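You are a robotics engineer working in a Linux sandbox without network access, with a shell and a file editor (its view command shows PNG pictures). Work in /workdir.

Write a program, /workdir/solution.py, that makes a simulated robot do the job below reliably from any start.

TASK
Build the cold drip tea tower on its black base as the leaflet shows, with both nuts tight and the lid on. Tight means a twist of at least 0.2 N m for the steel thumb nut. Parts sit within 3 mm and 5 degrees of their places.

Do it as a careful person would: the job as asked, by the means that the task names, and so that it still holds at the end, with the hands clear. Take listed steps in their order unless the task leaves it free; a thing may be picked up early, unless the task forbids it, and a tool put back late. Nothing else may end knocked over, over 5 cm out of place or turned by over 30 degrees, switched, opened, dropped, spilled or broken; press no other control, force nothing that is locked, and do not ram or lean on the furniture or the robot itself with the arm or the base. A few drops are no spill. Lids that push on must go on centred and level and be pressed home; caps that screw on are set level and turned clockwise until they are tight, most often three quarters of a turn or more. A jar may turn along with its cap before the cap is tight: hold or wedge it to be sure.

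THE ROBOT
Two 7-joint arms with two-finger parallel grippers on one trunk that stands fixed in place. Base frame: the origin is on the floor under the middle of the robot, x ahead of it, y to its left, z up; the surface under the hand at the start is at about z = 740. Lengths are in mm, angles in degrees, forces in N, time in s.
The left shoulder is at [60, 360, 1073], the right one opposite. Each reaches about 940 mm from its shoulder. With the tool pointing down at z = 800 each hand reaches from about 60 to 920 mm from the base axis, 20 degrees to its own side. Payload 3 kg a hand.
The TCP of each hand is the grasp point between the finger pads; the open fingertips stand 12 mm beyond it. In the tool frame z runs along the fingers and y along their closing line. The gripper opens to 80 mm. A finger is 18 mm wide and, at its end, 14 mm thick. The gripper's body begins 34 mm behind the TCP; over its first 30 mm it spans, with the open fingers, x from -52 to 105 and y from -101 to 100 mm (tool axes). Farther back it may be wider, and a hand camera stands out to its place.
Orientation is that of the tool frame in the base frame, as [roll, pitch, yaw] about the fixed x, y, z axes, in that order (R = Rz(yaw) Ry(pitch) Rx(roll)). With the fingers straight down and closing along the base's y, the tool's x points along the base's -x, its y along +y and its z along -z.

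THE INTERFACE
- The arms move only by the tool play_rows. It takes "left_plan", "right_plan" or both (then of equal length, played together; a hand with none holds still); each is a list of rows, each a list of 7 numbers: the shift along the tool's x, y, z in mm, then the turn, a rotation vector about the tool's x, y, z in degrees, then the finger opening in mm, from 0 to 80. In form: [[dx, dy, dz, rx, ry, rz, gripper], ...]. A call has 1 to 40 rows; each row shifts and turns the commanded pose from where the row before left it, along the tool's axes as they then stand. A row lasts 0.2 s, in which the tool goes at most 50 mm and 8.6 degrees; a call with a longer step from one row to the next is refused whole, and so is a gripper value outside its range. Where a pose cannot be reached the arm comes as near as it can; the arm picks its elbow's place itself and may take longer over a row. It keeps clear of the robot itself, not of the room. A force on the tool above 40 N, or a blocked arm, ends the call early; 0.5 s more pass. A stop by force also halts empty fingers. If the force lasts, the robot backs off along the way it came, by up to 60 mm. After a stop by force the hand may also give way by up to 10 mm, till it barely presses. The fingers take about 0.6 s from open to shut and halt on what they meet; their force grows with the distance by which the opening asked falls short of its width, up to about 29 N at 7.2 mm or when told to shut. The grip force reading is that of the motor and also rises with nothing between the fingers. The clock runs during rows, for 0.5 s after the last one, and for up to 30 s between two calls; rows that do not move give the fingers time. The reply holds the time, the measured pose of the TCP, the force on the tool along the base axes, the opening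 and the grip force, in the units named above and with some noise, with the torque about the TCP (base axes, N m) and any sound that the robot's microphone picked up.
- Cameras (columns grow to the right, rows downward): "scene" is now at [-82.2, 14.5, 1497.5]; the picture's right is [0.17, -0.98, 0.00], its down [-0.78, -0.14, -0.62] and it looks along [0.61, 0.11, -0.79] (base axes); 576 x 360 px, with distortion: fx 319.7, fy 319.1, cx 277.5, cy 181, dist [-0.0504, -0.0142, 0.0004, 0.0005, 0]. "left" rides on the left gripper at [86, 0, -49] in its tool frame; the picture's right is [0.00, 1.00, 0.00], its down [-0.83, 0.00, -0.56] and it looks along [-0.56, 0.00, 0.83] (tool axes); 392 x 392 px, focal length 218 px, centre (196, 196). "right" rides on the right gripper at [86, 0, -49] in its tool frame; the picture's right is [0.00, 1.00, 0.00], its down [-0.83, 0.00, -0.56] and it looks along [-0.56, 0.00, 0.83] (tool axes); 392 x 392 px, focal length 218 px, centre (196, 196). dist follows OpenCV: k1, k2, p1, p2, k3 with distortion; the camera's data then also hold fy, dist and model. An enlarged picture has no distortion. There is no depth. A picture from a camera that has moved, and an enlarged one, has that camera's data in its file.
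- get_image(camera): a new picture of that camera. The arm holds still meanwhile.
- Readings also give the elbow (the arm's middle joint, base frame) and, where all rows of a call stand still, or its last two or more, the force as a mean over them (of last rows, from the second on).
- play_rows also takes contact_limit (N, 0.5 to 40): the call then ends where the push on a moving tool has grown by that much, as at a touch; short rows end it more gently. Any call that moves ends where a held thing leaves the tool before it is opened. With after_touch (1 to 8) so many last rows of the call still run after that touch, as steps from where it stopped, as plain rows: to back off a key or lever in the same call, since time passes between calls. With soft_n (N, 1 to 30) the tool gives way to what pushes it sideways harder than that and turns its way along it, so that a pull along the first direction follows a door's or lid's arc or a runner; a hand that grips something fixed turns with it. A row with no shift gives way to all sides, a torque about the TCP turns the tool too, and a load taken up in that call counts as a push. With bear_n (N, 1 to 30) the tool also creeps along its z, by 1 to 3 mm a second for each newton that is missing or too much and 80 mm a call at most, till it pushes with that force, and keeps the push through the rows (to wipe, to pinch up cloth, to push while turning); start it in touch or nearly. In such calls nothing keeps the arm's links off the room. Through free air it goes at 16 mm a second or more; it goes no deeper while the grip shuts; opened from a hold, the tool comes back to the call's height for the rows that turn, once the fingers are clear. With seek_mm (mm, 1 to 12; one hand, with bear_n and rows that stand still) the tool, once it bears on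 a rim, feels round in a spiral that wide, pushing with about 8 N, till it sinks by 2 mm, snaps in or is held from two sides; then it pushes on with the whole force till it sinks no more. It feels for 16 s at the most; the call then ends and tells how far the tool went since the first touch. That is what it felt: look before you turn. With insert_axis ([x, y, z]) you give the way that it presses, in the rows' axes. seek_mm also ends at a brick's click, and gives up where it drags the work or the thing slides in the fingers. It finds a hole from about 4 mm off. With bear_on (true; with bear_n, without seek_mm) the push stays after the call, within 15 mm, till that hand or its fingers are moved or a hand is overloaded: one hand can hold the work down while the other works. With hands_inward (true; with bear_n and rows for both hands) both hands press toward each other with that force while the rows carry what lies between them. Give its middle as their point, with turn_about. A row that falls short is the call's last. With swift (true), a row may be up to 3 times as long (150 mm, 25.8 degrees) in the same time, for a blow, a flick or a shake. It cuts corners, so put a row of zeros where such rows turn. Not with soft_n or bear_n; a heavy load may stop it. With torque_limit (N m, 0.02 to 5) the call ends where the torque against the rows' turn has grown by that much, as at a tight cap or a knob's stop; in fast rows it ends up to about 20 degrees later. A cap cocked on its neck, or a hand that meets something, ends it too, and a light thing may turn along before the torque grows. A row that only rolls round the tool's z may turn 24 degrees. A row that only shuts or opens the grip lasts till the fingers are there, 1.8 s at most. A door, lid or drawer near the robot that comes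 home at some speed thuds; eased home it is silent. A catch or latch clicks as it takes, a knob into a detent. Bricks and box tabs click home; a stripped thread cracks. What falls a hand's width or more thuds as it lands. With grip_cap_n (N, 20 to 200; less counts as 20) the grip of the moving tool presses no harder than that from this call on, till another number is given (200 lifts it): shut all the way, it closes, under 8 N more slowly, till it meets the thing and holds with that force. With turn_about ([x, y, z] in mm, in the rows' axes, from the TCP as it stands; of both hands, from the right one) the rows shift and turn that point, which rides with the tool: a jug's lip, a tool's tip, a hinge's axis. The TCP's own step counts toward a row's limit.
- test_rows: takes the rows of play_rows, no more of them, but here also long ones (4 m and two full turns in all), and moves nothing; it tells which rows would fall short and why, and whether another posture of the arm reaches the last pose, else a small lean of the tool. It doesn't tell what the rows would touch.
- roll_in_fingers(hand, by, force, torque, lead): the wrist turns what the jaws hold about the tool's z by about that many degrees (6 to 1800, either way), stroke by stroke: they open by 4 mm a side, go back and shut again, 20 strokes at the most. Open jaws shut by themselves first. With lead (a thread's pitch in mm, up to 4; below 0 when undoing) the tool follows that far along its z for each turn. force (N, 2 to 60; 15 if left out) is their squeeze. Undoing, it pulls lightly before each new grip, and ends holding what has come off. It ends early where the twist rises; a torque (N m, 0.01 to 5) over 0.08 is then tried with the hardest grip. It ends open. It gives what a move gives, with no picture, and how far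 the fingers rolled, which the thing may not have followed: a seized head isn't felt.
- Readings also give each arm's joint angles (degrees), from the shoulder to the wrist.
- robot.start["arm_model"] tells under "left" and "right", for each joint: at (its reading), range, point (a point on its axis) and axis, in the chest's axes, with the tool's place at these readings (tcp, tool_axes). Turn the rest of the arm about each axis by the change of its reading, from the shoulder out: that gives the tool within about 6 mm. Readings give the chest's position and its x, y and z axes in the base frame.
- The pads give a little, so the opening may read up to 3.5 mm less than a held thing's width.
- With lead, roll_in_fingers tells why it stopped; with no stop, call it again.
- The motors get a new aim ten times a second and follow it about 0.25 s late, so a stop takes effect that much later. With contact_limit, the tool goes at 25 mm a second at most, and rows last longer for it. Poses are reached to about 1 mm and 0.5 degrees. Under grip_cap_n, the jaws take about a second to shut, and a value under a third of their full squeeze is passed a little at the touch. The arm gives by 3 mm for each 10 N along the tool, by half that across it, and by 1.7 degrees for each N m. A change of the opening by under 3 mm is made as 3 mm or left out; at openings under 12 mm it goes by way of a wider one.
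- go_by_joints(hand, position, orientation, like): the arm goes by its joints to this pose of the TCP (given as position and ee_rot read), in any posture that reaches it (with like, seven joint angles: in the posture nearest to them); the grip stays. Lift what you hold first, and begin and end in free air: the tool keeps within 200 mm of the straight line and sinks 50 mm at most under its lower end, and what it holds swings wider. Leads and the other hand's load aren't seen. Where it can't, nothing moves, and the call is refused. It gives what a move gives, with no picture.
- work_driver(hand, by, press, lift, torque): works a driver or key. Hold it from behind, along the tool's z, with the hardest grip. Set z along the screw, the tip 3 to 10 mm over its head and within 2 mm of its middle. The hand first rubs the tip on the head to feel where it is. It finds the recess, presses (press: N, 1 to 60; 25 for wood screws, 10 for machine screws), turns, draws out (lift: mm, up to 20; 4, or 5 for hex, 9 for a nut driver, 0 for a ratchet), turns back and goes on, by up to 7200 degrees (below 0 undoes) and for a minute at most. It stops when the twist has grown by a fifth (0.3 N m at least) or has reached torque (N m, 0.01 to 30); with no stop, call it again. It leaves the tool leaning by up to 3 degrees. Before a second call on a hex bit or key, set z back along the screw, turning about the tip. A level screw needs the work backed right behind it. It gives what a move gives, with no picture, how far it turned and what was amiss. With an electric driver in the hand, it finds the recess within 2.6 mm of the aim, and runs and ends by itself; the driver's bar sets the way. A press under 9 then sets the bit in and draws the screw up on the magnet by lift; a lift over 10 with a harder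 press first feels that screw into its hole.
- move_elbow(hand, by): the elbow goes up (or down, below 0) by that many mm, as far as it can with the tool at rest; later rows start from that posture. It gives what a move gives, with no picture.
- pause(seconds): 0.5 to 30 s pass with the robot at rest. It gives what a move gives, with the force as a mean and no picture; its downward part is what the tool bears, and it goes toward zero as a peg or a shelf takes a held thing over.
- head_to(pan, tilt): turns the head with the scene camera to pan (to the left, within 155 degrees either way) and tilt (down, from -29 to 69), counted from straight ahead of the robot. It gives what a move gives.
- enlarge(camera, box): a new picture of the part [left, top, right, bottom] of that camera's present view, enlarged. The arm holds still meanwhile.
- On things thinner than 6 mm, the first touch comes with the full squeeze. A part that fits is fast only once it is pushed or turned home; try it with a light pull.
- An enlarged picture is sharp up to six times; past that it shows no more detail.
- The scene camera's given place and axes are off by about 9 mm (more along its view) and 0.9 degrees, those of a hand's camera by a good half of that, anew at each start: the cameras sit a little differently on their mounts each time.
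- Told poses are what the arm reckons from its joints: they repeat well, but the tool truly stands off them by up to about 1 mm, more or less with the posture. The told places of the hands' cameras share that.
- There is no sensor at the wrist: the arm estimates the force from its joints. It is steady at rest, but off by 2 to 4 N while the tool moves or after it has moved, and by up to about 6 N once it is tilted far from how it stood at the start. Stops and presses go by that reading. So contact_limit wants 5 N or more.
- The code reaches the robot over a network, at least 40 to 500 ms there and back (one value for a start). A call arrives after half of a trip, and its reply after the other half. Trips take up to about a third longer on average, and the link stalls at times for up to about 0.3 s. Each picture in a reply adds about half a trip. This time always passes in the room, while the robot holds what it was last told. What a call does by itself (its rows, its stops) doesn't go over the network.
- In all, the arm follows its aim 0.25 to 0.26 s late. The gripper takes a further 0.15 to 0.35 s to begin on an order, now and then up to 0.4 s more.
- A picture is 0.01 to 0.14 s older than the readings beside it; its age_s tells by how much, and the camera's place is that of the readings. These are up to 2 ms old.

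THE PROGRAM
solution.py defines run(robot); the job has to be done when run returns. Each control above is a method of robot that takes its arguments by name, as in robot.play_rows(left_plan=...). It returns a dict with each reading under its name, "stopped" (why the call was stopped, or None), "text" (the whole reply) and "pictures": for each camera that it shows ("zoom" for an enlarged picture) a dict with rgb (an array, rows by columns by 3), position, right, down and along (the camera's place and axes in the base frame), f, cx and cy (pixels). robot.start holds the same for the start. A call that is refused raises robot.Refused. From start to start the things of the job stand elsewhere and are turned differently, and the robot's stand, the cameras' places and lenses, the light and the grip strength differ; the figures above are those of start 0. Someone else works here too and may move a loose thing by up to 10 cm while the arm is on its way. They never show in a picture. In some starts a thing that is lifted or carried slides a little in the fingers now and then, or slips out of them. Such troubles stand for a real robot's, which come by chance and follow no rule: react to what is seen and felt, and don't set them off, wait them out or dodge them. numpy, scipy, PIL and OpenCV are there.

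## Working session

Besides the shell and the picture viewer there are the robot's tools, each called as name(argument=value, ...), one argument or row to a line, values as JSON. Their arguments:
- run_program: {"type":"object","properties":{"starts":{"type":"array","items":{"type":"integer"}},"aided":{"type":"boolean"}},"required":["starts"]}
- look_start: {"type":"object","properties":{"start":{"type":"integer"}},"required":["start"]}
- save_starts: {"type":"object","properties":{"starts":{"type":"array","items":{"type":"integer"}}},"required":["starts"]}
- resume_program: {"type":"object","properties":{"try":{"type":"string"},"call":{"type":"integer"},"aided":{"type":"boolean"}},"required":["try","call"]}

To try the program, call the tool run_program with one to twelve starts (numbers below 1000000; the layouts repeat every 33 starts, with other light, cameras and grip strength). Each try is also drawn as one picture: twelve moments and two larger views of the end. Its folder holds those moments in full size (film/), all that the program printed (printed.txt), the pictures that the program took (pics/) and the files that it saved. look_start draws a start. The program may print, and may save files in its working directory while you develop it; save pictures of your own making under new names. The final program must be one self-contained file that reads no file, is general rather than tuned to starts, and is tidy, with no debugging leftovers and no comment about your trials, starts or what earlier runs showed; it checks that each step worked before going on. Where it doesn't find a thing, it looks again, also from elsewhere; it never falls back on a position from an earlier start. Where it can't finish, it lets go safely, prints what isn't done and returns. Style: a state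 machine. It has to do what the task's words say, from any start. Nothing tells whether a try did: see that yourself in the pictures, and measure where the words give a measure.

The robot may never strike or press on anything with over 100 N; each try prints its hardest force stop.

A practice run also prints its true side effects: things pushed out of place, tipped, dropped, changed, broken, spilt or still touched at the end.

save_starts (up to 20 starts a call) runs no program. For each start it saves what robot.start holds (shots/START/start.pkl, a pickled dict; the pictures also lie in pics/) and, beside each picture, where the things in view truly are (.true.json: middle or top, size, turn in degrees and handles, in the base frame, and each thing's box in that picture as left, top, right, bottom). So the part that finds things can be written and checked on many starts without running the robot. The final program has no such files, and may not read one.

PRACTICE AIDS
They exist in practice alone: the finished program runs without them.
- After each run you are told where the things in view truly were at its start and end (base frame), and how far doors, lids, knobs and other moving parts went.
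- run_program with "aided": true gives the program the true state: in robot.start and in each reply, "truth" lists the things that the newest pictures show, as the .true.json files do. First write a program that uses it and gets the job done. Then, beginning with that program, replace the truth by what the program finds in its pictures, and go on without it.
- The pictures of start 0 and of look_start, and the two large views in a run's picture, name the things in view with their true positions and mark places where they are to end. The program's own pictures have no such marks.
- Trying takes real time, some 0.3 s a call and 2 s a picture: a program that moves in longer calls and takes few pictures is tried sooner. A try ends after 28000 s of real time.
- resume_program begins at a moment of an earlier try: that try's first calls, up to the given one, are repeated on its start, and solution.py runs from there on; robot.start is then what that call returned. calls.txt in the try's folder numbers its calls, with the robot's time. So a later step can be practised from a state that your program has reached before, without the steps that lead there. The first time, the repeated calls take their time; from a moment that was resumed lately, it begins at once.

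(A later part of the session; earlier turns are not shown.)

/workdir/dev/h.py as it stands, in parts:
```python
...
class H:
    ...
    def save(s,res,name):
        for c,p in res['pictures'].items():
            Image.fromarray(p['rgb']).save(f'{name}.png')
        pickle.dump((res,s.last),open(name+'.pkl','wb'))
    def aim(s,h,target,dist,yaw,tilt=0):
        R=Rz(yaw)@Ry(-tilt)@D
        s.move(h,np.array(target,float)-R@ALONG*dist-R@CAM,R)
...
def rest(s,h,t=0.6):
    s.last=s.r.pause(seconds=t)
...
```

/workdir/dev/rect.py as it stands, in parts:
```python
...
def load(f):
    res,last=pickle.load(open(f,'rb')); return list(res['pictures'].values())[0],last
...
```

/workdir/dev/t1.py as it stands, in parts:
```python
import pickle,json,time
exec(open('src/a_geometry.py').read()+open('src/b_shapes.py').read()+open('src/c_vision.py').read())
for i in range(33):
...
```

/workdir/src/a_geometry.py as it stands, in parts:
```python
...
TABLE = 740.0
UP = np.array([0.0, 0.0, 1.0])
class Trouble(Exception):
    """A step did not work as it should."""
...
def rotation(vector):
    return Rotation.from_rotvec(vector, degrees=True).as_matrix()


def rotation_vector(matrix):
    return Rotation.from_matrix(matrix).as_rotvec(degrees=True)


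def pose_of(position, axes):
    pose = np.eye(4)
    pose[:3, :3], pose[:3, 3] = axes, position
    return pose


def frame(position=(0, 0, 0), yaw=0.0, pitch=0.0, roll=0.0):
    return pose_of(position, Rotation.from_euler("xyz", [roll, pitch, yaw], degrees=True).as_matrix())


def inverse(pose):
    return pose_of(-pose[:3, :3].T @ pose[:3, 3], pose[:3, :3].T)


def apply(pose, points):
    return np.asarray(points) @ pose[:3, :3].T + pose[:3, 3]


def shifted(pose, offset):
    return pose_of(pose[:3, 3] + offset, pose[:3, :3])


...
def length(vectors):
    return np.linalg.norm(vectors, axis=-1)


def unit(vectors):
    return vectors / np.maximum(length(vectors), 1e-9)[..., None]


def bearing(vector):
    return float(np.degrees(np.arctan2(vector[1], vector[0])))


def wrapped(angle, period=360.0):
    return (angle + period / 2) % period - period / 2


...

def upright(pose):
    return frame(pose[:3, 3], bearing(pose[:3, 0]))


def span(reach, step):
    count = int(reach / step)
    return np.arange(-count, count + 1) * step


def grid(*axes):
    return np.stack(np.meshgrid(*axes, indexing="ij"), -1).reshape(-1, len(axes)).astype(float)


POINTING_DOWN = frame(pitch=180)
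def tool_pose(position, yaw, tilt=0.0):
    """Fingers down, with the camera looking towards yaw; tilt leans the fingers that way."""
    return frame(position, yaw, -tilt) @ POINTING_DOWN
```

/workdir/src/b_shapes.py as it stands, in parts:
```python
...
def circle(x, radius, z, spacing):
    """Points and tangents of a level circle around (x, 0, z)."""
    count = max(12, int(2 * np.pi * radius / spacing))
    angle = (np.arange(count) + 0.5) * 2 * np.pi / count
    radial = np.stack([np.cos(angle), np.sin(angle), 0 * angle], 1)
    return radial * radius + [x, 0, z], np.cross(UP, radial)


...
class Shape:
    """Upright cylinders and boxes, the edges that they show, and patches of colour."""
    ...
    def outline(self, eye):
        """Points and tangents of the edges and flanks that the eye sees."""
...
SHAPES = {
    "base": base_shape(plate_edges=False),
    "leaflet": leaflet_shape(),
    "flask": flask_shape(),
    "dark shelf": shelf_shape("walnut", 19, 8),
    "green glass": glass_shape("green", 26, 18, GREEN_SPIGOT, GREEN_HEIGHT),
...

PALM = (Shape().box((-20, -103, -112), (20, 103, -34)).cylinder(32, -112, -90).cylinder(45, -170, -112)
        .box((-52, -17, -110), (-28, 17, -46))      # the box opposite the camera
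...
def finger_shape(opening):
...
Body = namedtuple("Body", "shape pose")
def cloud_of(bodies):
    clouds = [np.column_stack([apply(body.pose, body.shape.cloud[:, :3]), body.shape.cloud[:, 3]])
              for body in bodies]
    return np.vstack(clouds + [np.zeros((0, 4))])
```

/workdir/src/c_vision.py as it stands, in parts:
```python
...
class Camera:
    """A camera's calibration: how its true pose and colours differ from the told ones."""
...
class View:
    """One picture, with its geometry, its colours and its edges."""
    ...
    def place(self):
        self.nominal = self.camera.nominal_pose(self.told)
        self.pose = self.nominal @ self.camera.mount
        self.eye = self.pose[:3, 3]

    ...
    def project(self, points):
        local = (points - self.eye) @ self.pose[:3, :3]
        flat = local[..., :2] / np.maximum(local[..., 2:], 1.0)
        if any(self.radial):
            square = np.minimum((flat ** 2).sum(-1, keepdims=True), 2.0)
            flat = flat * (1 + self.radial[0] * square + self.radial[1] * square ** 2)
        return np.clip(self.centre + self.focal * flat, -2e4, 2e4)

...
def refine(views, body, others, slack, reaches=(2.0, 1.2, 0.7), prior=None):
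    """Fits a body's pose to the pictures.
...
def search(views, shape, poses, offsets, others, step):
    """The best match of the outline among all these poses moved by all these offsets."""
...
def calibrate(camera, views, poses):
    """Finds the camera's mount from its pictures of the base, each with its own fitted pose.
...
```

View /workdir/v/m.png

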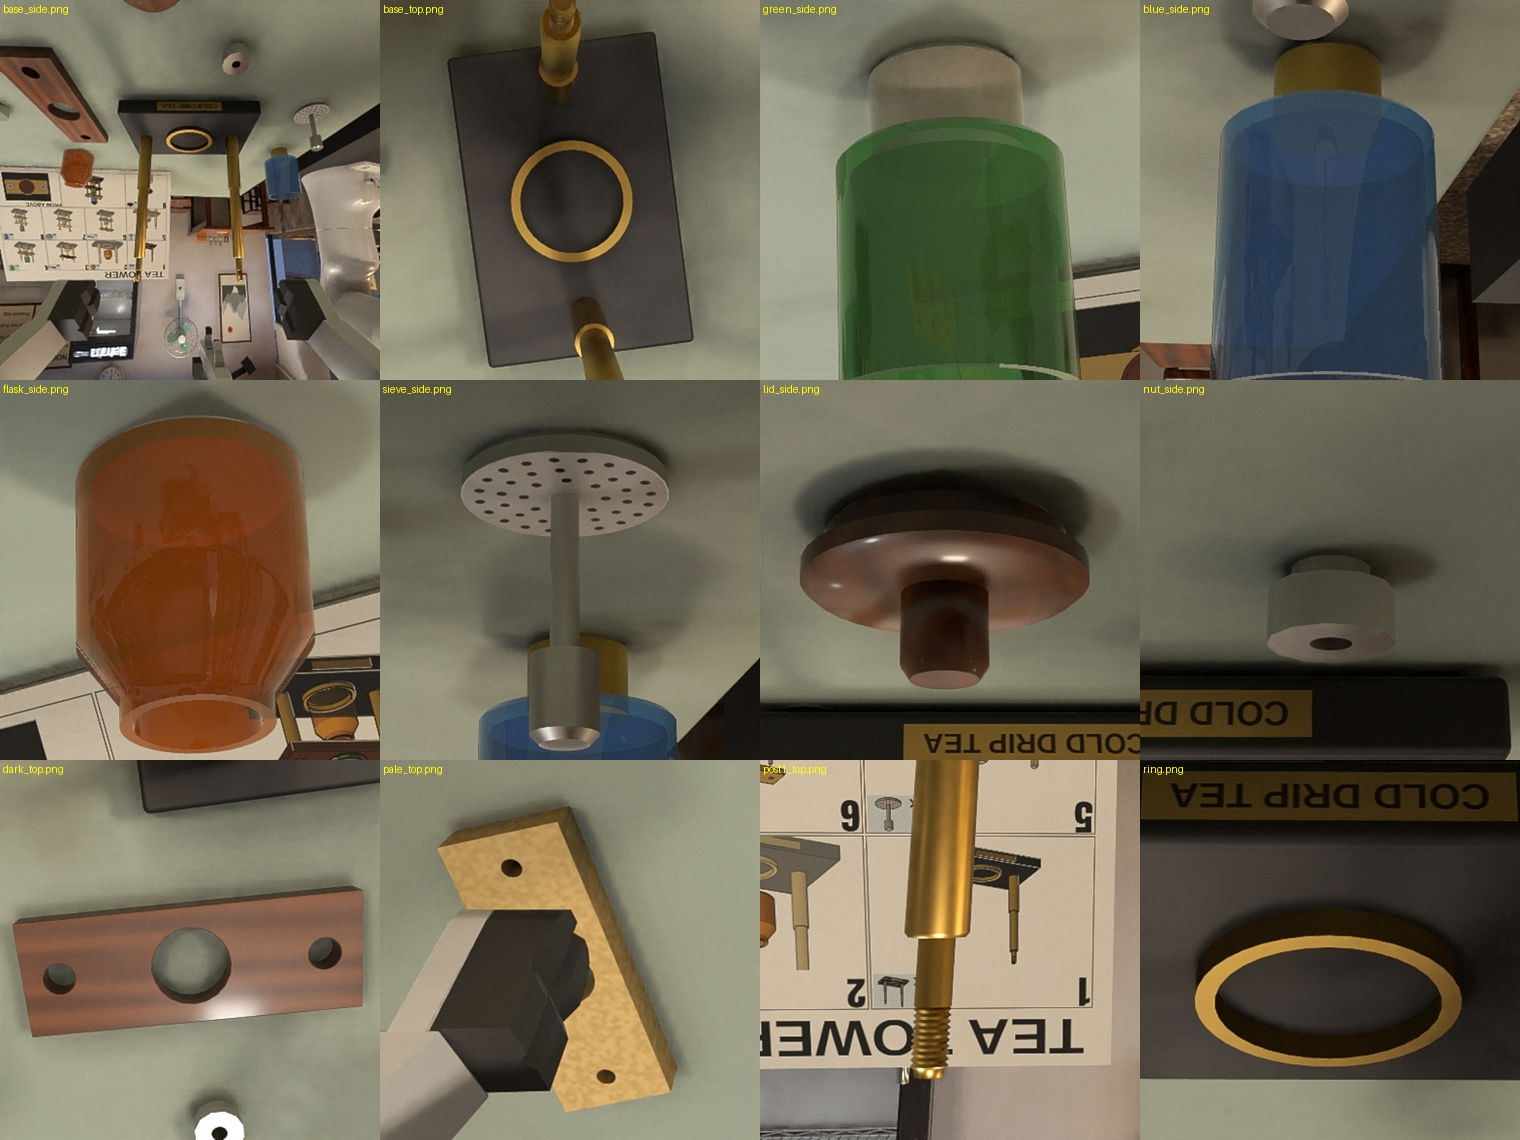

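View /workdir/v/leaf.png

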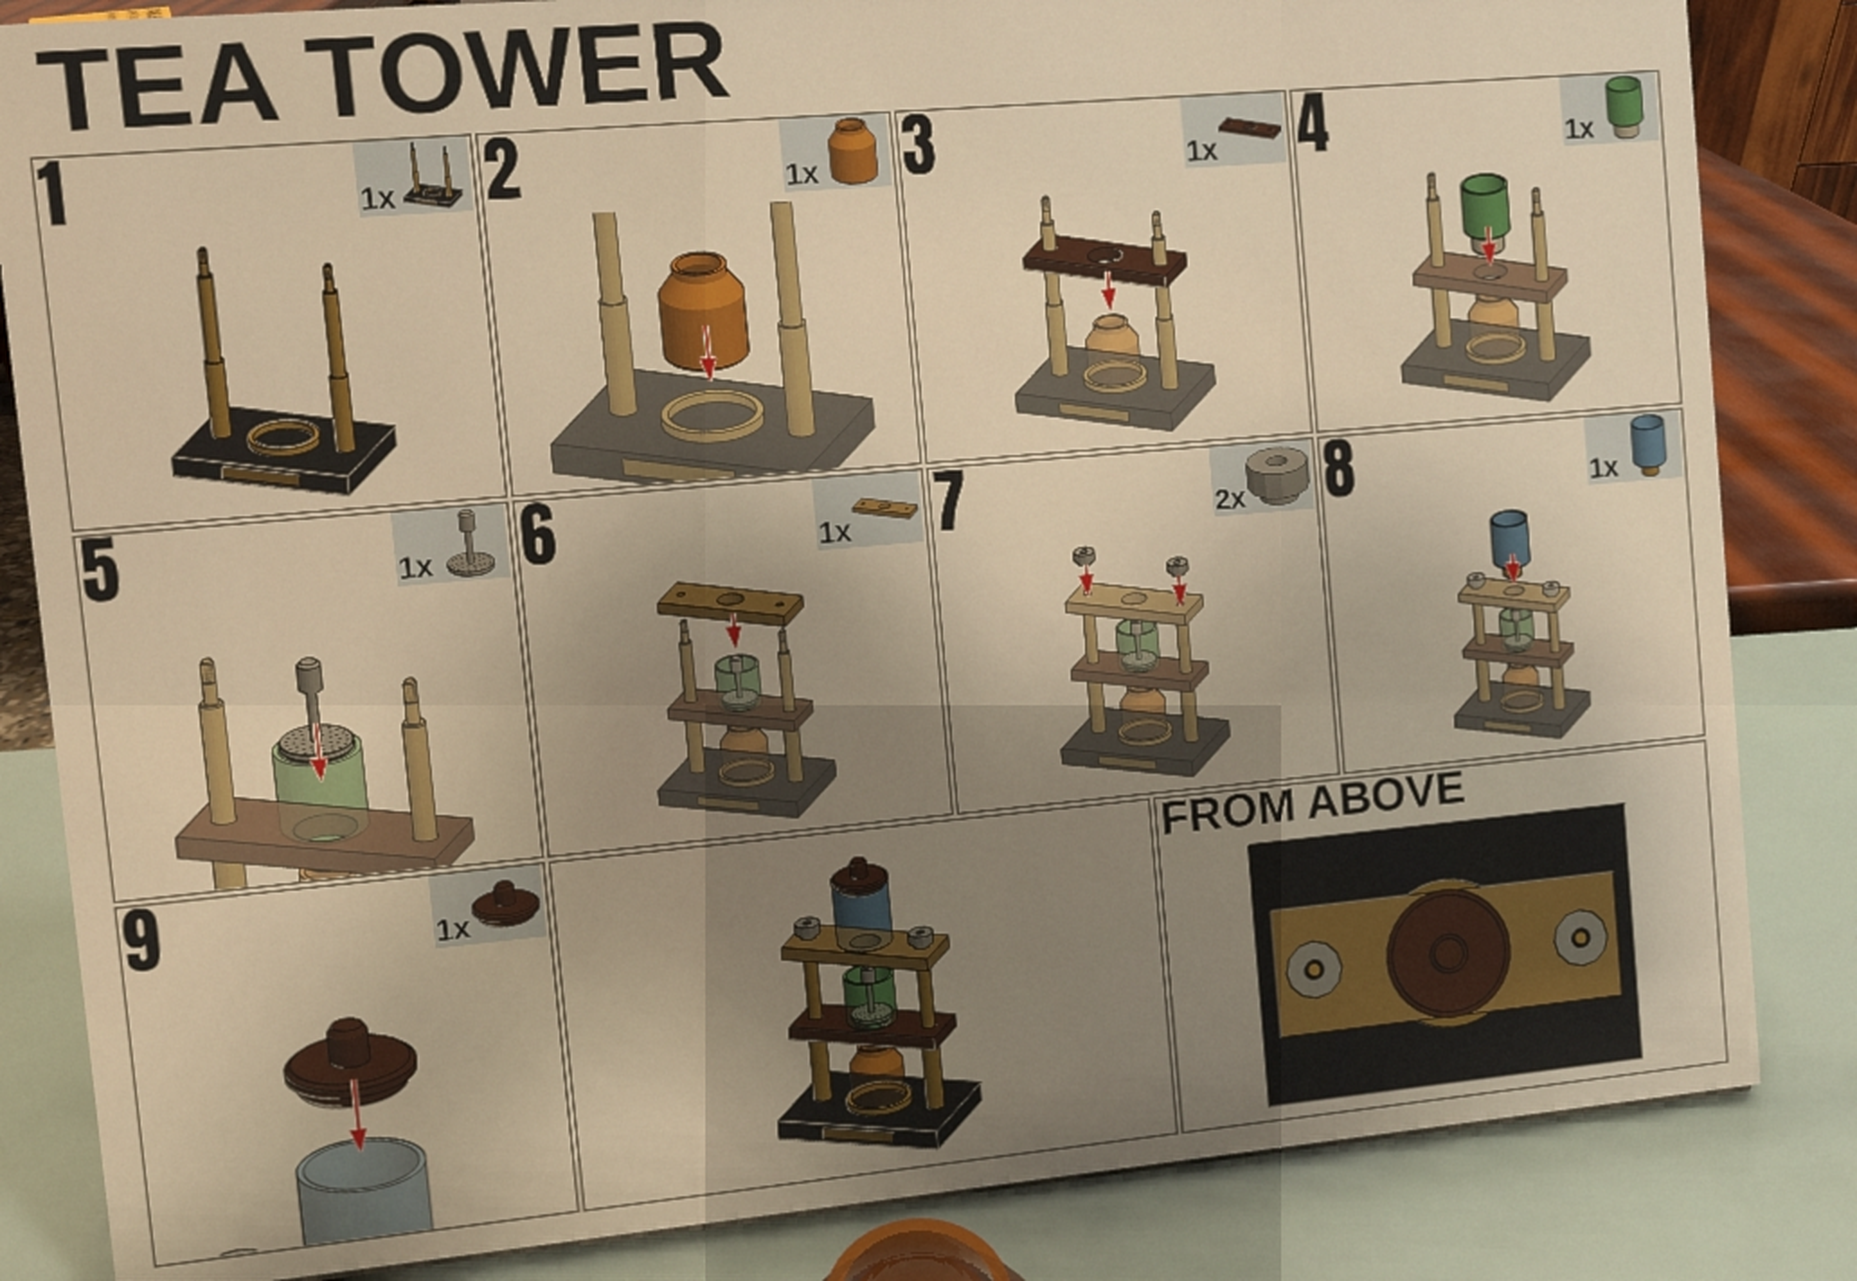

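```bash
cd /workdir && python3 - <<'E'
import re
s=open('src/a_geometry.py').read()
s=s.replace('''def pose_of(position, axes):
    pose = np.eye(4)
    pose[:3, :3], pose[:3, 3] = axes, position
    return pose
''','''def pose_of(position, axes):
    pose = np.zeros(np.shape(position)[:-1] + (4, 4))
    pose[..., :3, :3], pose[..., :3, 3], pose[..., 3, 3] = axes, position, 1
    return pose
''')
s=s.replace('''def shifted(pose, offset):
    return pose_of(pose[:3, 3] + offset, pose[:3, :3])
''','''def shifted(pose, offset):
    return pose_of(pose[..., :3, 3] + offset, pose[..., :3, :3])
''')
s=s.replace('''def upright(pose):''','''def apart(first, second):
    """The distance and the angle between two poses."""
    between = inverse(first) @ second
    return float(length(between[:3, 3])), float(length(rotation_vector(between[:3, :3])))


def upright(pose):''')
open('src/a_geometry.py','w').write(s)
E
cat > src/d_arm.py <<'E'
# ---------------------------------------------------------------------------------------------
# The arms
# ---------------------------------------------------------------------------------------------

CAMERA_MOUNT = frame((86.0, 0.0, -49.2), yaw=90.0, roll=-34.17)
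CAMERA_FOCAL, CAMERA_SIZE = 218.3, 392
ELBOW_STRAIGHT = 27.0
TOUCH = 6.0


class Chain:
    """An arm's joints: which poses it reaches, and where its links then are."""

    def __init__(self, start, side):
        model = start["arm_model"][side]
        chest = pose_of(start["chest position"], np.transpose(start["chest axes"]))
        self.points = apply(chest, model["point"])
        self.axes = unit(np.array(model["axis"]) @ chest[:3, :3].T)
        self.tool = chest @ pose_of(model["tcp"], np.transpose(model["tool_axes"]))
        self.at, self.limits = np.array(model["at"]), np.array(model["range"], float)
        self.limits[3, 0] = ELBOW_STRAIGHT + 3
        self.shoulder, self.sense = self.points[0], np.sign(self.axes[0, 2])
        self.middle_twist = -self.sense * self.limits[6].mean()

    def forward(self, joints):
        """The tool's poses, and each joint's point and axis."""
        turn, shift = np.tile(np.eye(3), (len(joints), 1, 1)), np.zeros((len(joints), 3))
        points, axes = [], []
        for point, axis, angle in zip(self.points, self.axes, (joints - self.at).T):
            points.append(turn @ point + shift)
            axes.append(turn @ axis)
            turn = turn @ rotation(angle[:, None] * axis)
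            shift = points[-1] - turn @ point
        return pose_of(shift, turn) @ self.tool, np.stack(points, 1), np.stack(axes, 1)

    def coordinates(self, poses):
        """Tool poses as bearing, radius and height from the shoulder, wrist twist and two leans."""
        offset = poses[:, :3, 3] - self.shoulder
        azimuth = np.degrees(np.arctan2(offset[:, 1], offset[:, 0]))
        turn = poses[:, :3, :3] @ POINTING_DOWN[:3, :3].T
        leans = unit(np.cross(turn[:, 2], UP)) * np.degrees(np.arccos(np.clip(turn[:, 2, 2:], -1, 1)))
        level = turn @ rotation(-leans)
        yaw = np.degrees(np.arctan2(level[:, 1, 0], level[:, 0, 0]))
        twist = self.middle_twist + wrapped(yaw - azimuth - self.middle_twist)
        return np.column_stack([azimuth, length(offset[:, :2]), poses[:, 2, 3], twist, leans[:, :2]])

    def poses(self, coordinates):
        azimuth, radius, z, twist, lean_x, lean_y = np.transpose(coordinates)
        x = self.shoulder[0] + radius * np.cos(np.radians(azimuth))
        y = self.shoulder[1] + radius * np.sin(np.radians(azimuth))
        turn = rotation((azimuth + twist)[:, None] * UP) @ rotation(np.column_stack([lean_x, lean_y, 0 * z]))
        return pose_of(np.column_stack([x, y, z]), turn @ POINTING_DOWN[:3, :3])

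    def solve(self, poses):
        """Joint angles with the elbow up, and how far they are from their limits (below 0: beyond)."""
        coordinates, free = self.coordinates(poses), [0, 1, 3, 4, 5, 6]
        joints = np.tile([0.0, 10.0, 0.0, 110.0, 0.0, 60.0, 0.0], (len(poses), 1))
        joints[:, 0], joints[:, 6] = self.sense * coordinates[:, 0], -self.sense * coordinates[:, 3]
        for _ in range(16):
            tools, points, axes = self.forward(joints)
            turn = rotation_vector(poses[:, :3, :3] @ tools[:, :3, :3].transpose(0, 2, 1))
            error = np.hstack([poses[:, :3, 3] - tools[:, :3, 3], 200 * np.radians(turn)])
            change = np.concatenate([np.cross(axes, tools[:, None, :3, 3] - points), 200 * axes], 2)[:, free]
            step = np.linalg.solve(change @ change.transpose(0, 2, 1) + 20 * np.eye(6), change @ error[..., None])
            step = np.degrees(step[..., 0])
            joints[:, free] += step / np.maximum(1, abs(step).max(1, keepdims=True) / 25)
            joints[:, 3] = np.maximum(joints[:, 3], ELBOW_STRAIGHT + 2)
        ease = np.minimum(joints - self.limits[:, 0], self.limits[:, 1] - joints).min(1)
        return joints, np.where(length(error) < 1, ease, -length(error))

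    def spheres(self, joints):
        """Spheres (x, y, z, radius) that cover the arm from its elbow to its wrist."""
        tools, points, axes = self.forward(joints)
        elbow, wrist, across = points[:, 3], points[:, 4], axes[:, 5]
        balls = [(elbow + share * (wrist - elbow), 62) for share in np.linspace(0, 0.8, 7)]
        balls += [(wrist + offset * across, 50) for offset in (-85, -40, 0, 40, 85)]
        balls += [(wrist + share * (elbow - wrist) + offset * across, 42)
                  for share in (0.15, 0.3) for offset in (-80, 80)]
        balls += [(tools[:, :3, 3] - back * tools[:, :3, 2], 52) for back in (205, 245)]
        return np.stack([np.column_stack([centre, np.full(len(centre), radius)]) for centre, radius in balls], 1)


def between(chain, corners, pace=40.0, turn_pace=8.0):
    """Tool poses, one for each row, that lead through the corners and slow down at each."""
    path = []
    for start, end in zip(corners, corners[1:]):
        change = end - start
        way = length(np.array([np.radians(change[0]) * max(start[1], end[1]), change[1], change[2]]))
        turn = abs(change[0] + change[3]) + length(change[4:])
        count = int(1.5 * max(way / pace, turn / turn_pace)) + 1
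        time = np.arange(1, count + 1)[:, None] / count
        path.append(start + time ** 2 * (3 - 2 * time) * change)
    return chain.poses(np.vstack(path))


class Arm:
    """One arm with its gripper and its camera."""

    def __init__(self, robot, side):
        self.robot, self.side = robot, side
        self.chain, self.camera = Chain(robot.start, side), Camera()
        self.read(robot.start)
        self.aim = self.pose        # the commanded pose, from which rows are counted
        self.opening = 80.0         # the commanded opening
        self.load = None            # the held body, in the tool's frame
        self.load_width = 0.0

    def read(self, reply):
        self.reply = reply
        self.pose = frame(reply[self.side + "_position"], *reply[self.side + "_ee_rot"][::-1])
        self.width = reply[self.side + "_gripper_width"]
        self.joints = np.array(reply[self.side + "_joint angles"])

    def call(self, control, **arguments):
        """Runs a control that moves this arm by itself."""
        self.read(getattr(self.robot, control)(hand=self.side, **arguments))
        self.aim = self.pose

    def play(self, poses, **options):
        """Plays a row for each pose, and tells whether all of them ran."""
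        for first in range(0, len(poses), 40):
            rows = []
            for pose in poses[first:first + 40]:
                step, self.aim = inverse(self.aim) @ pose, pose
                rows.append([float(value) for value in (*step[:3, 3], *rotation_vector(step[:3, :3]), self.opening)])
            self.read(self.robot.play_rows(**{self.side + "_plan": rows}, **options))
            distance, angle = apart(self.aim, self.pose)
            if self.reply["stopped"] or distance > 3 or angle > 1:
                self.aim = self.pose
            if self.load and self.width < self.load_width - 4:
                raise Trouble("the part has left the fingers")
            if self.reply["stopped"] or distance > 15 or angle > 5:
                return False
        return True

    def follow(self, corners, pace=40.0, **options):
        """Goes through the corners, given in the chain's coordinates, and comes to rest."""
        path = between(self.chain, [self.chain.coordinates(self.aim[None])[0], *corners], pace)
        if not self.play([*path, path[-1]], **options):
            raise Trouble(f"the {self.side} arm was stopped on its way ({self.reply['stopped'] or 'out of reach'})")

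    def go(self, goal, pace=40.0, **options):
        self.follow(self.chain.coordinates(goal[None]), pace, **options)

    def steer(self, goal, point=(0, 0, 0), tolerance=0.4, tries=4):
        """Corrects the pose in small steps till a point that rides on the tool is where it belongs."""
        for attempt in range(tries):
            error = apply(goal, point) - apply(self.pose, point)
            turn = rotation_vector(goal[:3, :3] @ self.pose[:3, :3].T)
            if length(error * [1, 1, 0.3]) < tolerance and length(turn) < 1.1 * tolerance:
                break
            gain = 0.9 if attempt == 0 and length(error) > 1.5 else 0.6
            axes = rotation(gain * turn * (length(turn) > 0.5 * tolerance)) @ self.aim[:3, :3]
            self.go(pose_of(apply(self.aim, point) + gain * error - axes @ point, axes), 4.0, contact_limit=TOUCH)

    def lower(self, stretches, limit=TOUCH):
        """Goes down by stretches of (way, way in a row), and tells whether it touched something."""
        steps = [way / np.ceil(way / pace) for way, pace in stretches if way > 0
                 for _ in range(int(np.ceil(way / pace)))]
        return not self.play(shifted(self.aim, -np.cumsum(steps)[:, None] * UP), contact_limit=limit)

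    def rise(self, way, pace=25.0):
        self.go(shifted(self.aim, way * UP), pace)

    def set_fingers(self, opening):
        self.opening = float(np.clip(opening, 0, 80))
        self.play([self.aim])

    def take(self, body, width):
        """Shuts the fingers on a body of that width, and tells whether they hold it."""
        self.set_fingers(width - 12)
        if -5 < self.width - width < 3:
            self.load, self.load_width = Body(body.shape, inverse(self.pose) @ body.pose), self.width
        return self.load is not None

    def let_go(self, opening):
        self.load = None
        self.set_fingers(opening)

    def look(self, points=None, box=None):
        """A picture, enlarged to a box or so that the given points just fit into it."""
        if points is not None:
            local = apply(inverse(self.pose @ CAMERA_MOUNT @ self.camera.mount), points)
            pixels = np.clip(CAMERA_SIZE / 2 + CAMERA_FOCAL * local[:, :2] / np.maximum(local[:, 2:], 1), 0, CAMERA_SIZE)
            side = int(np.clip(1.1 * np.ptp(pixels, axis=0).max() + 8, 66, CAMERA_SIZE))
            corner = np.clip((pixels.min(0) + pixels.max(0) - side) / 2, 0, CAMERA_SIZE - side).astype(int)
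            box = [*corner, *(corner + side)] if side < 0.9 * CAMERA_SIZE else None
        if box is None:
            picture = self.robot.get_image(camera=self.side)["pictures"][self.side]
        else:
            picture = self.robot.enlarge(camera=self.side, box=[int(edge) for edge in box])["pictures"]["zoom"]
        view, expected = View(picture, self.camera), self.pose @ CAMERA_MOUNT
        self.camera.offsets.append(np.r_[view.told[:3, 3] - expected[:3, 3],
                                         rotation_vector(view.told[:3, :3] @ expected[:3, :3].T)])
        view.place()
        view.tool = view.nominal @ inverse(CAMERA_MOUNT)
        view.riders = [Body(shape, inverse(CAMERA_MOUNT)) for shape in (HOUSING, finger_shape(round(self.width)))]
        return view

    def spheres(self):
        """The arm and its hand, as an obstacle to the other arm."""
        column = grid(self.chain.shoulder[:1], self.chain.shoulder[1:2], self.chain.shoulder[2] - np.arange(0, 350, 70), [100])
        return np.vstack([self.chain.spheres(self.joints[None])[0], cloud_of([Body(PALM, self.pose)]), column])

    def room(self, poses, cloud, opening, load=None):
        """For each tool pose, the least gap to the cloud and the table, and the joints' ease."""
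        joints, ease = self.chain.solve(poses)
        gaps = np.full(len(poses), 60.0)
        fingers = finger_shape(round(opening))
        for index, (pose, balls) in enumerate(zip(poses, self.chain.spheres(joints))):
            if ease[index] < 0:
                continue
            local = apply(inverse(pose), cloud[:, :3])
            near = length(local - [0, 0, -50]) < 220 + cloud[:, 3]
            high = cloud[cloud[:, 2] + cloud[:, 3] > balls[:, 2].min() - 120]
            found = [apply(pose, PALM.corners)[:, 2] - TABLE,
                     PALM.distance(local[near]) - cloud[near, 3], fingers.distance(local[near]) - cloud[near, 3],
                     length(high[:, None, :3] - balls[:, :3]) - high[:, 3:] - balls[:, 3]]
            if apply(pose, fingers.corners)[:, 2].min() < TABLE + 1:
                found.append(np.zeros(1))
            if load:
                found += [load.shape.distance(apply(inverse(load.pose), local[near])) - cloud[near, 3],
                          apply(pose @ load.pose, load.shape.corners)[:, 2] - TABLE]
            gaps[index] = min(values.min(initial=60) for values in found)
        return gaps, ease

    def route(self, goal, cloud, floor):
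        """The corners of the lowest way to the goal that is in reach and has room all along."""
        start, end = self.chain.coordinates(np.array([self.aim, goal]))
        ends = self.room(np.array([self.aim, goal]), cloud, self.width, self.load)[0]
        enough, best, most = min(22.0, ends.min() - 1), None, min(3.0, ends.min() - 1)
        lowest = max(start[2], end[2], floor)
        for height, inwards in itertools.product(lowest + np.array([0, 40, 80, 130, 190, 260]), (900, 740, 620)):
            corners = [start, end]
            for corner, index in ((start, 1), (end, -1)):
                corners.insert(index, np.r_[corner[0], np.clip(corner[1], 330, inwards), height, corner[3:]])
            gaps, ease = self.room(between(self.chain, corners, 30.0, 10.0), cloud, self.width, self.load)
            if ease.min() >= 0 and gaps.min() >= enough:
                return corners[1:]
            if ease.min() >= 0 and gaps.min() > most:
                best, most = corners[1:], gaps.min()
        if best is None:
            raise Trouble(f"the {self.side} arm has no free way")
        return best

    def travel(self, goal, cloud, floor=0.0):
        self.follow(self.route(goal, cloud, floor))
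        if apart(self.pose, goal)[0] > 3:
            self.go(goal)
E
python3 - <<'E'
s=open('/workdir/src/b_shapes.py').read()
s=s.replace('''PALM = (Shape().box((-20, -103, -112), (20, 103, -34))''','''HOUSING = Shape().box((-20, -103, -112), (20, 103, -34))
PALM = (Shape().box((-20, -103, -112), (20, 103, -34))''')
open('/workdir/src/b_shapes.py','w').write(s)
E
cat > dev/lib.py <<'E'
import pickle,json,time,sys,glob,os
_src=''.join(open(f).read()+'\n' for f in sorted(glob.glob('/workdir/src/*.py')))
open('/tmp/_lib_src.py','w').write(_src)
exec(compile(_src,'/tmp/_lib_src.py','exec'))
np.set_printoptions(precision=2,suppress=True,linewidth=200)
NAMES={'tea tower base':'base','amber tea flask':'flask','green leaf glass':'green glass','blue water glass':'blue glass','dark lower shelf':'dark shelf','pale upper shelf':'pale shelf','leaf sieve':'sieve','wooden tower lid':'lid','steel thumb nut':'first nut','tea tower leaflet':'leaflet'}
def truth_of(things):
    T={}
    for t in things:
        n=NAMES.get(t['name'])
        if n is None: continue
        if n in T: n='second nut'
        T[n]=frame([*t['centre'][:2],t['centre'][2]-t['size'][2]/2],t['yaw'])
    return T
def shot(i):
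    s=pickle.load(open(f'/workdir/shots/{i%33}/start.pkl','rb'))
    return s,truth_of(json.load(open(f'/workdir/shots/{i%33}/pics/000_scene.true.json'))['things'])
E
cat > dev/t2.py <<'E'
exec(open('/workdir/dev/lib.py').read())
s,T=shot(0)
print(CAMERA_MOUNT)
class R: start=s
for side in ('left','right'):
    a=Arm(R,side)
    c=a.chain.coordinates(a.pose[None]); print(c, apart(a.chain.poses(c)[0],a.pose))
    print(a.chain.solve(a.pose[None]),a.joints)
    p=tool_pose((700,-100,900),70,25)@frame(roll=7); c=a.chain.coordinates(p[None]); print(c, apart(a.chain.poses(c)[0],p),a.chain.solve(p[None]))
    ps=np.array([tool_pose((x,a.chain.shoulder[1],803),180,-45) for x in (850,900,930,945,955,960,965,970)])
    t=time.time(); print(a.chain.solve(ps),time.time()-t)
    ps=np.array([tool_pose((x,a.chain.shoulder[1],790),0,0) for x in (250,300,330,360,400,800,850,860,870)])
    t=time.time(); print(a.chain.solve(ps),time.time()-t)
    cloud=cloud_of([Body(SHAPES[n],p) for n,p in T.items()]); print(cloud.shape)
    t=time.time(); print(np.array(a.route(tool_pose((600,100,900),20),cloud,0)),time.time()-t)
E
python3 dev/t2.py
```

```text
[[  0.    -0.83  -0.56  86.  ]
 [  1.     0.     0.     0.  ]
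 [  0.    -0.56   0.83 -49.2 ]
 [  0.     0.     0.     1.  ]]
[[   0.75  373.96 1033.4    -0.75   -0.      0.  ]] (0.0, 1.0689483534830804e-14)
(array([[ -0.77, -28.26,   0.  , 152.87,   0.  ,  55.38,  -0.76]]), array([21.13])) [ -4.6 -28.3   3.8 152.9   2.2  55.5  -2.5]
[[-35.71 788.32 900.   104.15  -6.55 -25.06]] (1.6077746776921858e-13, 1.6468753737256296e-14) (array([[ 41.46,  61.55,   0.  ,  48.75, -26.9 ,  74.07, 118.43]]), array([0.57]))
(array([[  -0.02,   57.74,    0.  ,   90.89,   -0.02,  -13.63, -179.99],
       [  -0.02,   65.59,    0.  ,   74.48,   -0.02,   -5.07, -179.99],
       [  -0.01,   72.18,    0.  ,   61.27,    0.02,    1.55, -180.03],
       [  -0.01,   76.78,    0.  ,   52.3 ,    0.01,    5.92, -180.02],
       [  -0.01,   81.14,    0.  ,   43.94,    0.01,    9.92, -180.02],
       [  -0.01,   84.52,    0.  ,   37.57,    0.01,   12.91, -180.01],
       [  -0.01,   88.21,    0.  ,   30.64,    0.  ,   16.15, -180.01],
       [  -0.01,  102.2 ,    0.  ,   29.  ,    0.  ,   27.9 , -180.01]]), array([ 19.37,  27.93,  26.82,  22.22,  13.94,   7.57,  -5.85, -61.5 ])) 0.00433349609375
(array([[ -0.03,  -0.02,   0.  , 189.26,  -0.01,  -9.25,  -0.01],
       [ -0.03,   2.33,   0.  , 181.47,  -0.03,  -3.8 ,   0.01],
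       [ -0.05,   4.25,   0.  , 176.65,  -0.09,  -0.9 ,   0.05],
       [ -0.01,   6.39,   0.  , 171.74,   0.04,   1.87,  -0.04],
       [ -0.01,   9.46,   0.  , 165.06,   0.01,   5.48,  -0.02],
       [ -0.02,  55.44,   0.  ,  75.2 ,  -0.  ,  49.35,  -0.01],
       [ -0.01,  69.55,   0.  ,  48.74,  -0.  ,  61.71,  -0.01],
       [ -0.01,  75.6 ,   0.  ,  37.52,  -0.  ,  66.88,  -0.01],
       [ -0.01,  80.25,   0.  ,  29.  ,  -0.  ,  70.77,  -0.01]]), array([-15.26,  -7.47,  -2.65,   2.26,   8.94,  43.56,  18.74,   7.52, -19.97])) 0.004282712936401367
(1494, 4)
[[   0.75  373.96 1033.4    -0.75   -0.      0.  ]
 [ -25.71  599.49 1033.4    45.71    0.      0.  ]
 [ -25.71  599.49  900.     45.71    0.      0.  ]] 0.017420530319213867
[[  35.35  517.13 1002.8   -35.35    0.      0.  ]] (7.105427357601002e-14, 9.923522038787239e-15)
(array([[ 35.36,  -0.43,   0.  , 129.85,  -0.01,  50.58,  35.36]]), array([44.15])) [ 29.7  -0.5   5.7 129.9   0.1  50.6  35.4]
[[ 22.09 691.02 900.    46.35  -6.55 -25.06]] (0.0, 4.663748469202277e-15) (array([[ 22.21,  29.97,   0.  , 109.22,  36.76,  22.48, -78.22]]), array([55.48]))
(array([[   0.01,   57.76,    0.  ,   90.85,    0.03,  -13.61, -180.03],
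       [   0.01,   65.62,    0.  ,   74.43,   -0.01,   -5.04, -180.  ],
       [   0.  ,   72.22,    0.  ,   61.2 ,   -0.05,    1.58, -179.96],
       [   0.01,   76.83,    0.  ,   52.21,   -0.03,    5.96, -179.97],
       [   0.01,   81.22,    0.  ,   43.8 ,   -0.02,    9.98, -179.98],
       [   0.01,   84.64,    0.  ,   37.35,   -0.02,   13.01, -179.98],
       [   0.01,   86.91,    0.  ,   32.96,   -0.02,   15.17, -179.99],
       [   0.01,   88.55,    0.  ,   29.85,   -0.02,   16.59, -179.99]]), array([ 19.39,  27.96,  26.78,  22.17,  13.8 ,   7.35, -74.59, -16.41])) 0.004427433013916016
(array([[  0.02,  -0.01,   0.  , 189.24,   0.01,  -9.23,  -0.  ],
       [  0.03,   2.35,   0.  , 181.44,   0.04,  -3.79,  -0.02],
       [  0.07,   4.27,   0.  , 176.62,   0.18,  -0.89,  -0.12],
       [ -0.02,   6.4 ,   0.  , 171.71,  -0.1 ,   1.88,   0.07],
       [  0.  ,   9.48,   0.  , 165.02,  -0.04,   5.49,   0.03],
       [  0.01,  55.48,   0.  ,  75.14,  -0.01,  49.38,   0.01],
       [  0.01,  69.63,   0.  ,  48.6 ,  -0.01,  61.77,   0.01],
       [  0.01,  75.77,   0.  ,  37.21,  -0.01,  67.02,   0.01],
       [  0.01,  80.43,   0.  ,  29.  ,  -0.01,  70.92,   0.01]]), array([-15.24,  -7.44,  -2.62,   2.29,   8.98,  43.52,  18.6 ,   7.21, -19.96])) 0.0041637420654296875
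(1494, 4)
[[  35.35  517.13 1002.8   -35.35    0.      0.  ]
 [  40.41  709.52 1002.8   -20.41    0.      0.  ]
 [  40.41  709.52  900.    -20.41    0.      0.  ]] 0.014311552047729492
```

```bash
cd /workdir && cat >> dev/lib.py <<'E'
def overlay(view, bodies, others=(), scale=2, colours=((255,0,255),(0,255,255),(255,255,0),(255,0,0))):
    im=cv2.resize(view.rgb,None,fx=scale,fy=scale,interpolation=cv2.INTER_CUBIC).copy()
    for k,b in enumerate(bodies):
        pts,_=view.outline(b,[o for o in list(others)+list(bodies) if o is not b])
        for u,v in view.project(pts)*scale:
            cv2.circle(im,(int(u*8-4),int(v*8-4)),6,colours[k%len(colours)],-1,cv2.LINE_AA,3)
    return im
def sheet(images,out,cols=3,size=520):
    from PIL import Image
    rows=(len(images)+cols-1)//cols
    W=Image.new('RGB',(cols*size,rows*size))
    for k,im in enumerate(images):
        im=Image.fromarray(im); s=size/max(im.size); im=im.resize((int(im.width*s),int(im.height*s)),Image.LANCZOS)
        W.paste(im,((k%cols)*size,(k//cols)*size))
    W.save(out)
E
cat > dev/t3.py <<'E'
exec(open('/workdir/dev/lib.py').read())
s,T=shot(1)
def sight_base(view, guess, reach):
    poses=[guess@frame(yaw=yaw) for yaw in span(6,2.0)]
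    rough=search([view],ROUGH_BASE,poses,grid(span(reach,2.5),span(reach,2.5),span(10,5.0)),[],2.5).pose
    slack=np.diag([8,8,8,1,1,3.0])
    rough=refine([view],Body(ROUGH_BASE,rough),[],slack,(6,4,2.5)).pose
    return refine([view],Body(SHAPES['base'],rough),[],slack,(2,1.2,0.8))
ims=[]
for side in ('left','right'):
  for order in ([0,3,6,9,12],[1,4,7,10,13],range(14)):
    cam=Camera(); base=T['base']@frame((6,-5,0),3); views=[]
    for i in order:
        res,last=pickle.load(open(f'runs/007_start1/{side}{i}_base.pkl','rb'))
        v=View(res['pictures']['zoom'],cam)
        tool=frame(last[side+'_position'],*last[side+'_ee_rot'][::-1]); e=tool@CAMERA_MOUNT
        cam.offsets.append(np.r_[v.told[:3,3]-e[:3,3],rotation_vector(v.told[:3,:3]@e[:3,:3].T)]); v.place()
        v.riders=[Body(sh,inverse(CAMERA_MOUNT)) for sh in (HOUSING,finger_shape(80))]
        t=time.time()
        f=sight_base(v,base,25)
        views.append(v)
        base,miss=calibrate(cam,views,[base]*(len(views)-1)+[f.pose])
        if len(order)<9 or i==13: print(side,i,tool[:3,3],round(f.quality,2),base[:2,3],round(bearing(base[:3,0]),2),round(miss,2),cam.mount[:3,3],rotation_vector(cam.mount[:3,:3]),round(time.time()-t,1))
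    print(np.median(cam.offsets,0),np.std(cam.offsets,0))
  ims+=[overlay(v,[Body(SHAPES['base'],base)]) for v in views[::5]]
sheet(ims,'v/m.png')
E
python3 dev/t3.py
```

```text
left 0 [ 490.2   50.4 1021.2] 0.85 [546.83  57.18] -3.12 0.18 [-0.01  0.69 -1.03] [ 0.21 -0.19 -0.13] 0.2
left 3 [ 549.    48.  1019.7] 0.85 [550.4   48.76] -3.19 0.15 [-8.01  3.61  1.33] [ 0.23 -0.26 -0.02] 0.2
left 6 [ 550.4   49.4 1019.6] 0.91 [549.95  48.67] -2.87 0.16 [-8.94  3.09  1.35] [ 0.23 -0.09 -0.3 ] 0.2
left 9 [ 549.9   49.4 1020.4] 0.89 [549.79  48.68] -2.87 0.16 [-9.08  3.12  1.44] [ 0.24 -0.07 -0.27] 0.2
left 12 [ 507.7    7.  1020. ] 0.9 [549.82  48.6 ] -2.83 0.17 [-9.19  3.14  1.36] [ 0.22 -0.04 -0.3 ] 0.2
[ 0.69 -0.63  0.5  -0.13 -0.02  0.07] [0.06 0.19 0.13 0.04 0.03 0.04]
left 1 [ 629.4   47.7 1020.1] 0.91 [547.62  57.93] -2.99 0.15 [-0.01  0.73 -1.09] [ 0.08 -0.08 -0.05] 0.2
left 4 [ 549.9  109.5 1020. ] 0.88 [549.65  49.03] -2.84 0.16 [-8.88  2.47  1.08] [ 0.19 -0.17 -0.18] 0.2
left 7 [ 549.8  -10.9 1030. ] 0.87 [550.14  49.04] -2.63 0.19 [-9.16  2.87  1.35] [ 0.19  0.   -0.44] 0.2
left 10 [ 549.9   48.2 1019.5] 0.9 [549.96  48.62] -2.64 0.19 [-9.45  3.13  1.39] [ 0.22  0.01 -0.41] 0.2
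left 13 [ 550.4   48.7 1020. ] 0.82 [550.    48.53] -2.68 0.2 [-9.5   3.17  1.3 ] [ 0.21  0.02 -0.39] 0.2
[ 0.58 -0.6   0.55 -0.15  0.01  0.04] [0.09 0.24 0.14 0.04 0.02 0.01]
left 13 [ 550.4   48.7 1020. ] 0.82 [549.88  48.54] -2.72 0.2 [-9.48  3.09  1.29] [ 0.21  0.01 -0.37] 0.4
[ 0.67 -0.62  0.5  -0.14 -0.    0.05] [0.14 0.21 0.12 0.05 0.03 0.03]
right 0 [ 490.2   47.9 1020. ] 0.84 [551.11  45.97] -3.8 0.25 [-0.03  3.26 -4.8 ] [-0.24 -0.32 -0.22] 0.2
right 3 [ 550.1   49.4 1020.4] 0.87 [549.4   47.79] -3.64 0.24 [ 1.31  2.31 -4.8 ] [-0.07 -0.25 -0.39] 0.2
right 6 [ 549.3   48.5 1020. ] 0.89 [550.31  48.48] -3.11 0.25 [ 0.43  3.59 -4.16] [ 0.1   0.03 -0.8 ] 0.2
right 9 [ 550.3   49.  1020.3] 0.84 [550.36  48.65] -3.01 0.29 [ 0.18  3.51 -4.21] [ 0.04  0.1  -0.85] 0.2
right 12 [ 507.2   92.7 1019.7] 0.87 [550.38  48.75] -2.97 0.29 [ 0.15  3.45 -4.2 ] [ 0.    0.09 -0.88] 0.3
[-0.49  0.51  0.1  -0.15 -0.02  0.08] [0.13 0.13 0.06 0.04 0.04 0.02]
right 1 [ 629.9   50.6 1020.4] 0.87 [551.03  48.78] -3.77 0.29 [-0.04  3.62 -5.24] [-0.26 -0.37 -0.25] 0.2
right 4 [ 549.9  -11.2 1019.6] 0.87 [551.19  50.32] -3.71 0.25 [ 1.77  4.9  -3.11] [ 0.11 -0.33 -0.28] 0.2
right 7 [ 549.1  109.2 1029.8] 0.87 [550.91  49.8 ] -3.45 0.42 [ 1.28  4.65 -3.01] [ 0.18 -0.29 -0.39] 0.2
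right 10 [ 550.7   47.9 1020.2] 0.9 [550.54  48.82] -3.52 0.44 [ 0.77  3.64 -3.41] [ 0.13 -0.22 -0.31] 0.2
right 13 [ 549.6   49.  1020.2] 0.8 [550.76  48.8 ] -3.6 0.42 [ 0.65  3.52 -3.6 ] [ 0.1  -0.19 -0.29] 0.2
[-0.63  0.69  0.   -0.08 -0.01  0.06] [0.2  0.13 0.15 0.05 0.04 0.03]
right 13 [ 549.6   49.  1020.2] 0.8 [550.48  48.85] -2.86 0.37 [-0.01  3.44 -3.99] [ 0.02  0.18 -0.95] 0.4
[-0.48  0.65  0.1  -0.14 -0.01  0.07] [0.16 0.16 0.12 0.04 0.04 0.02]
```

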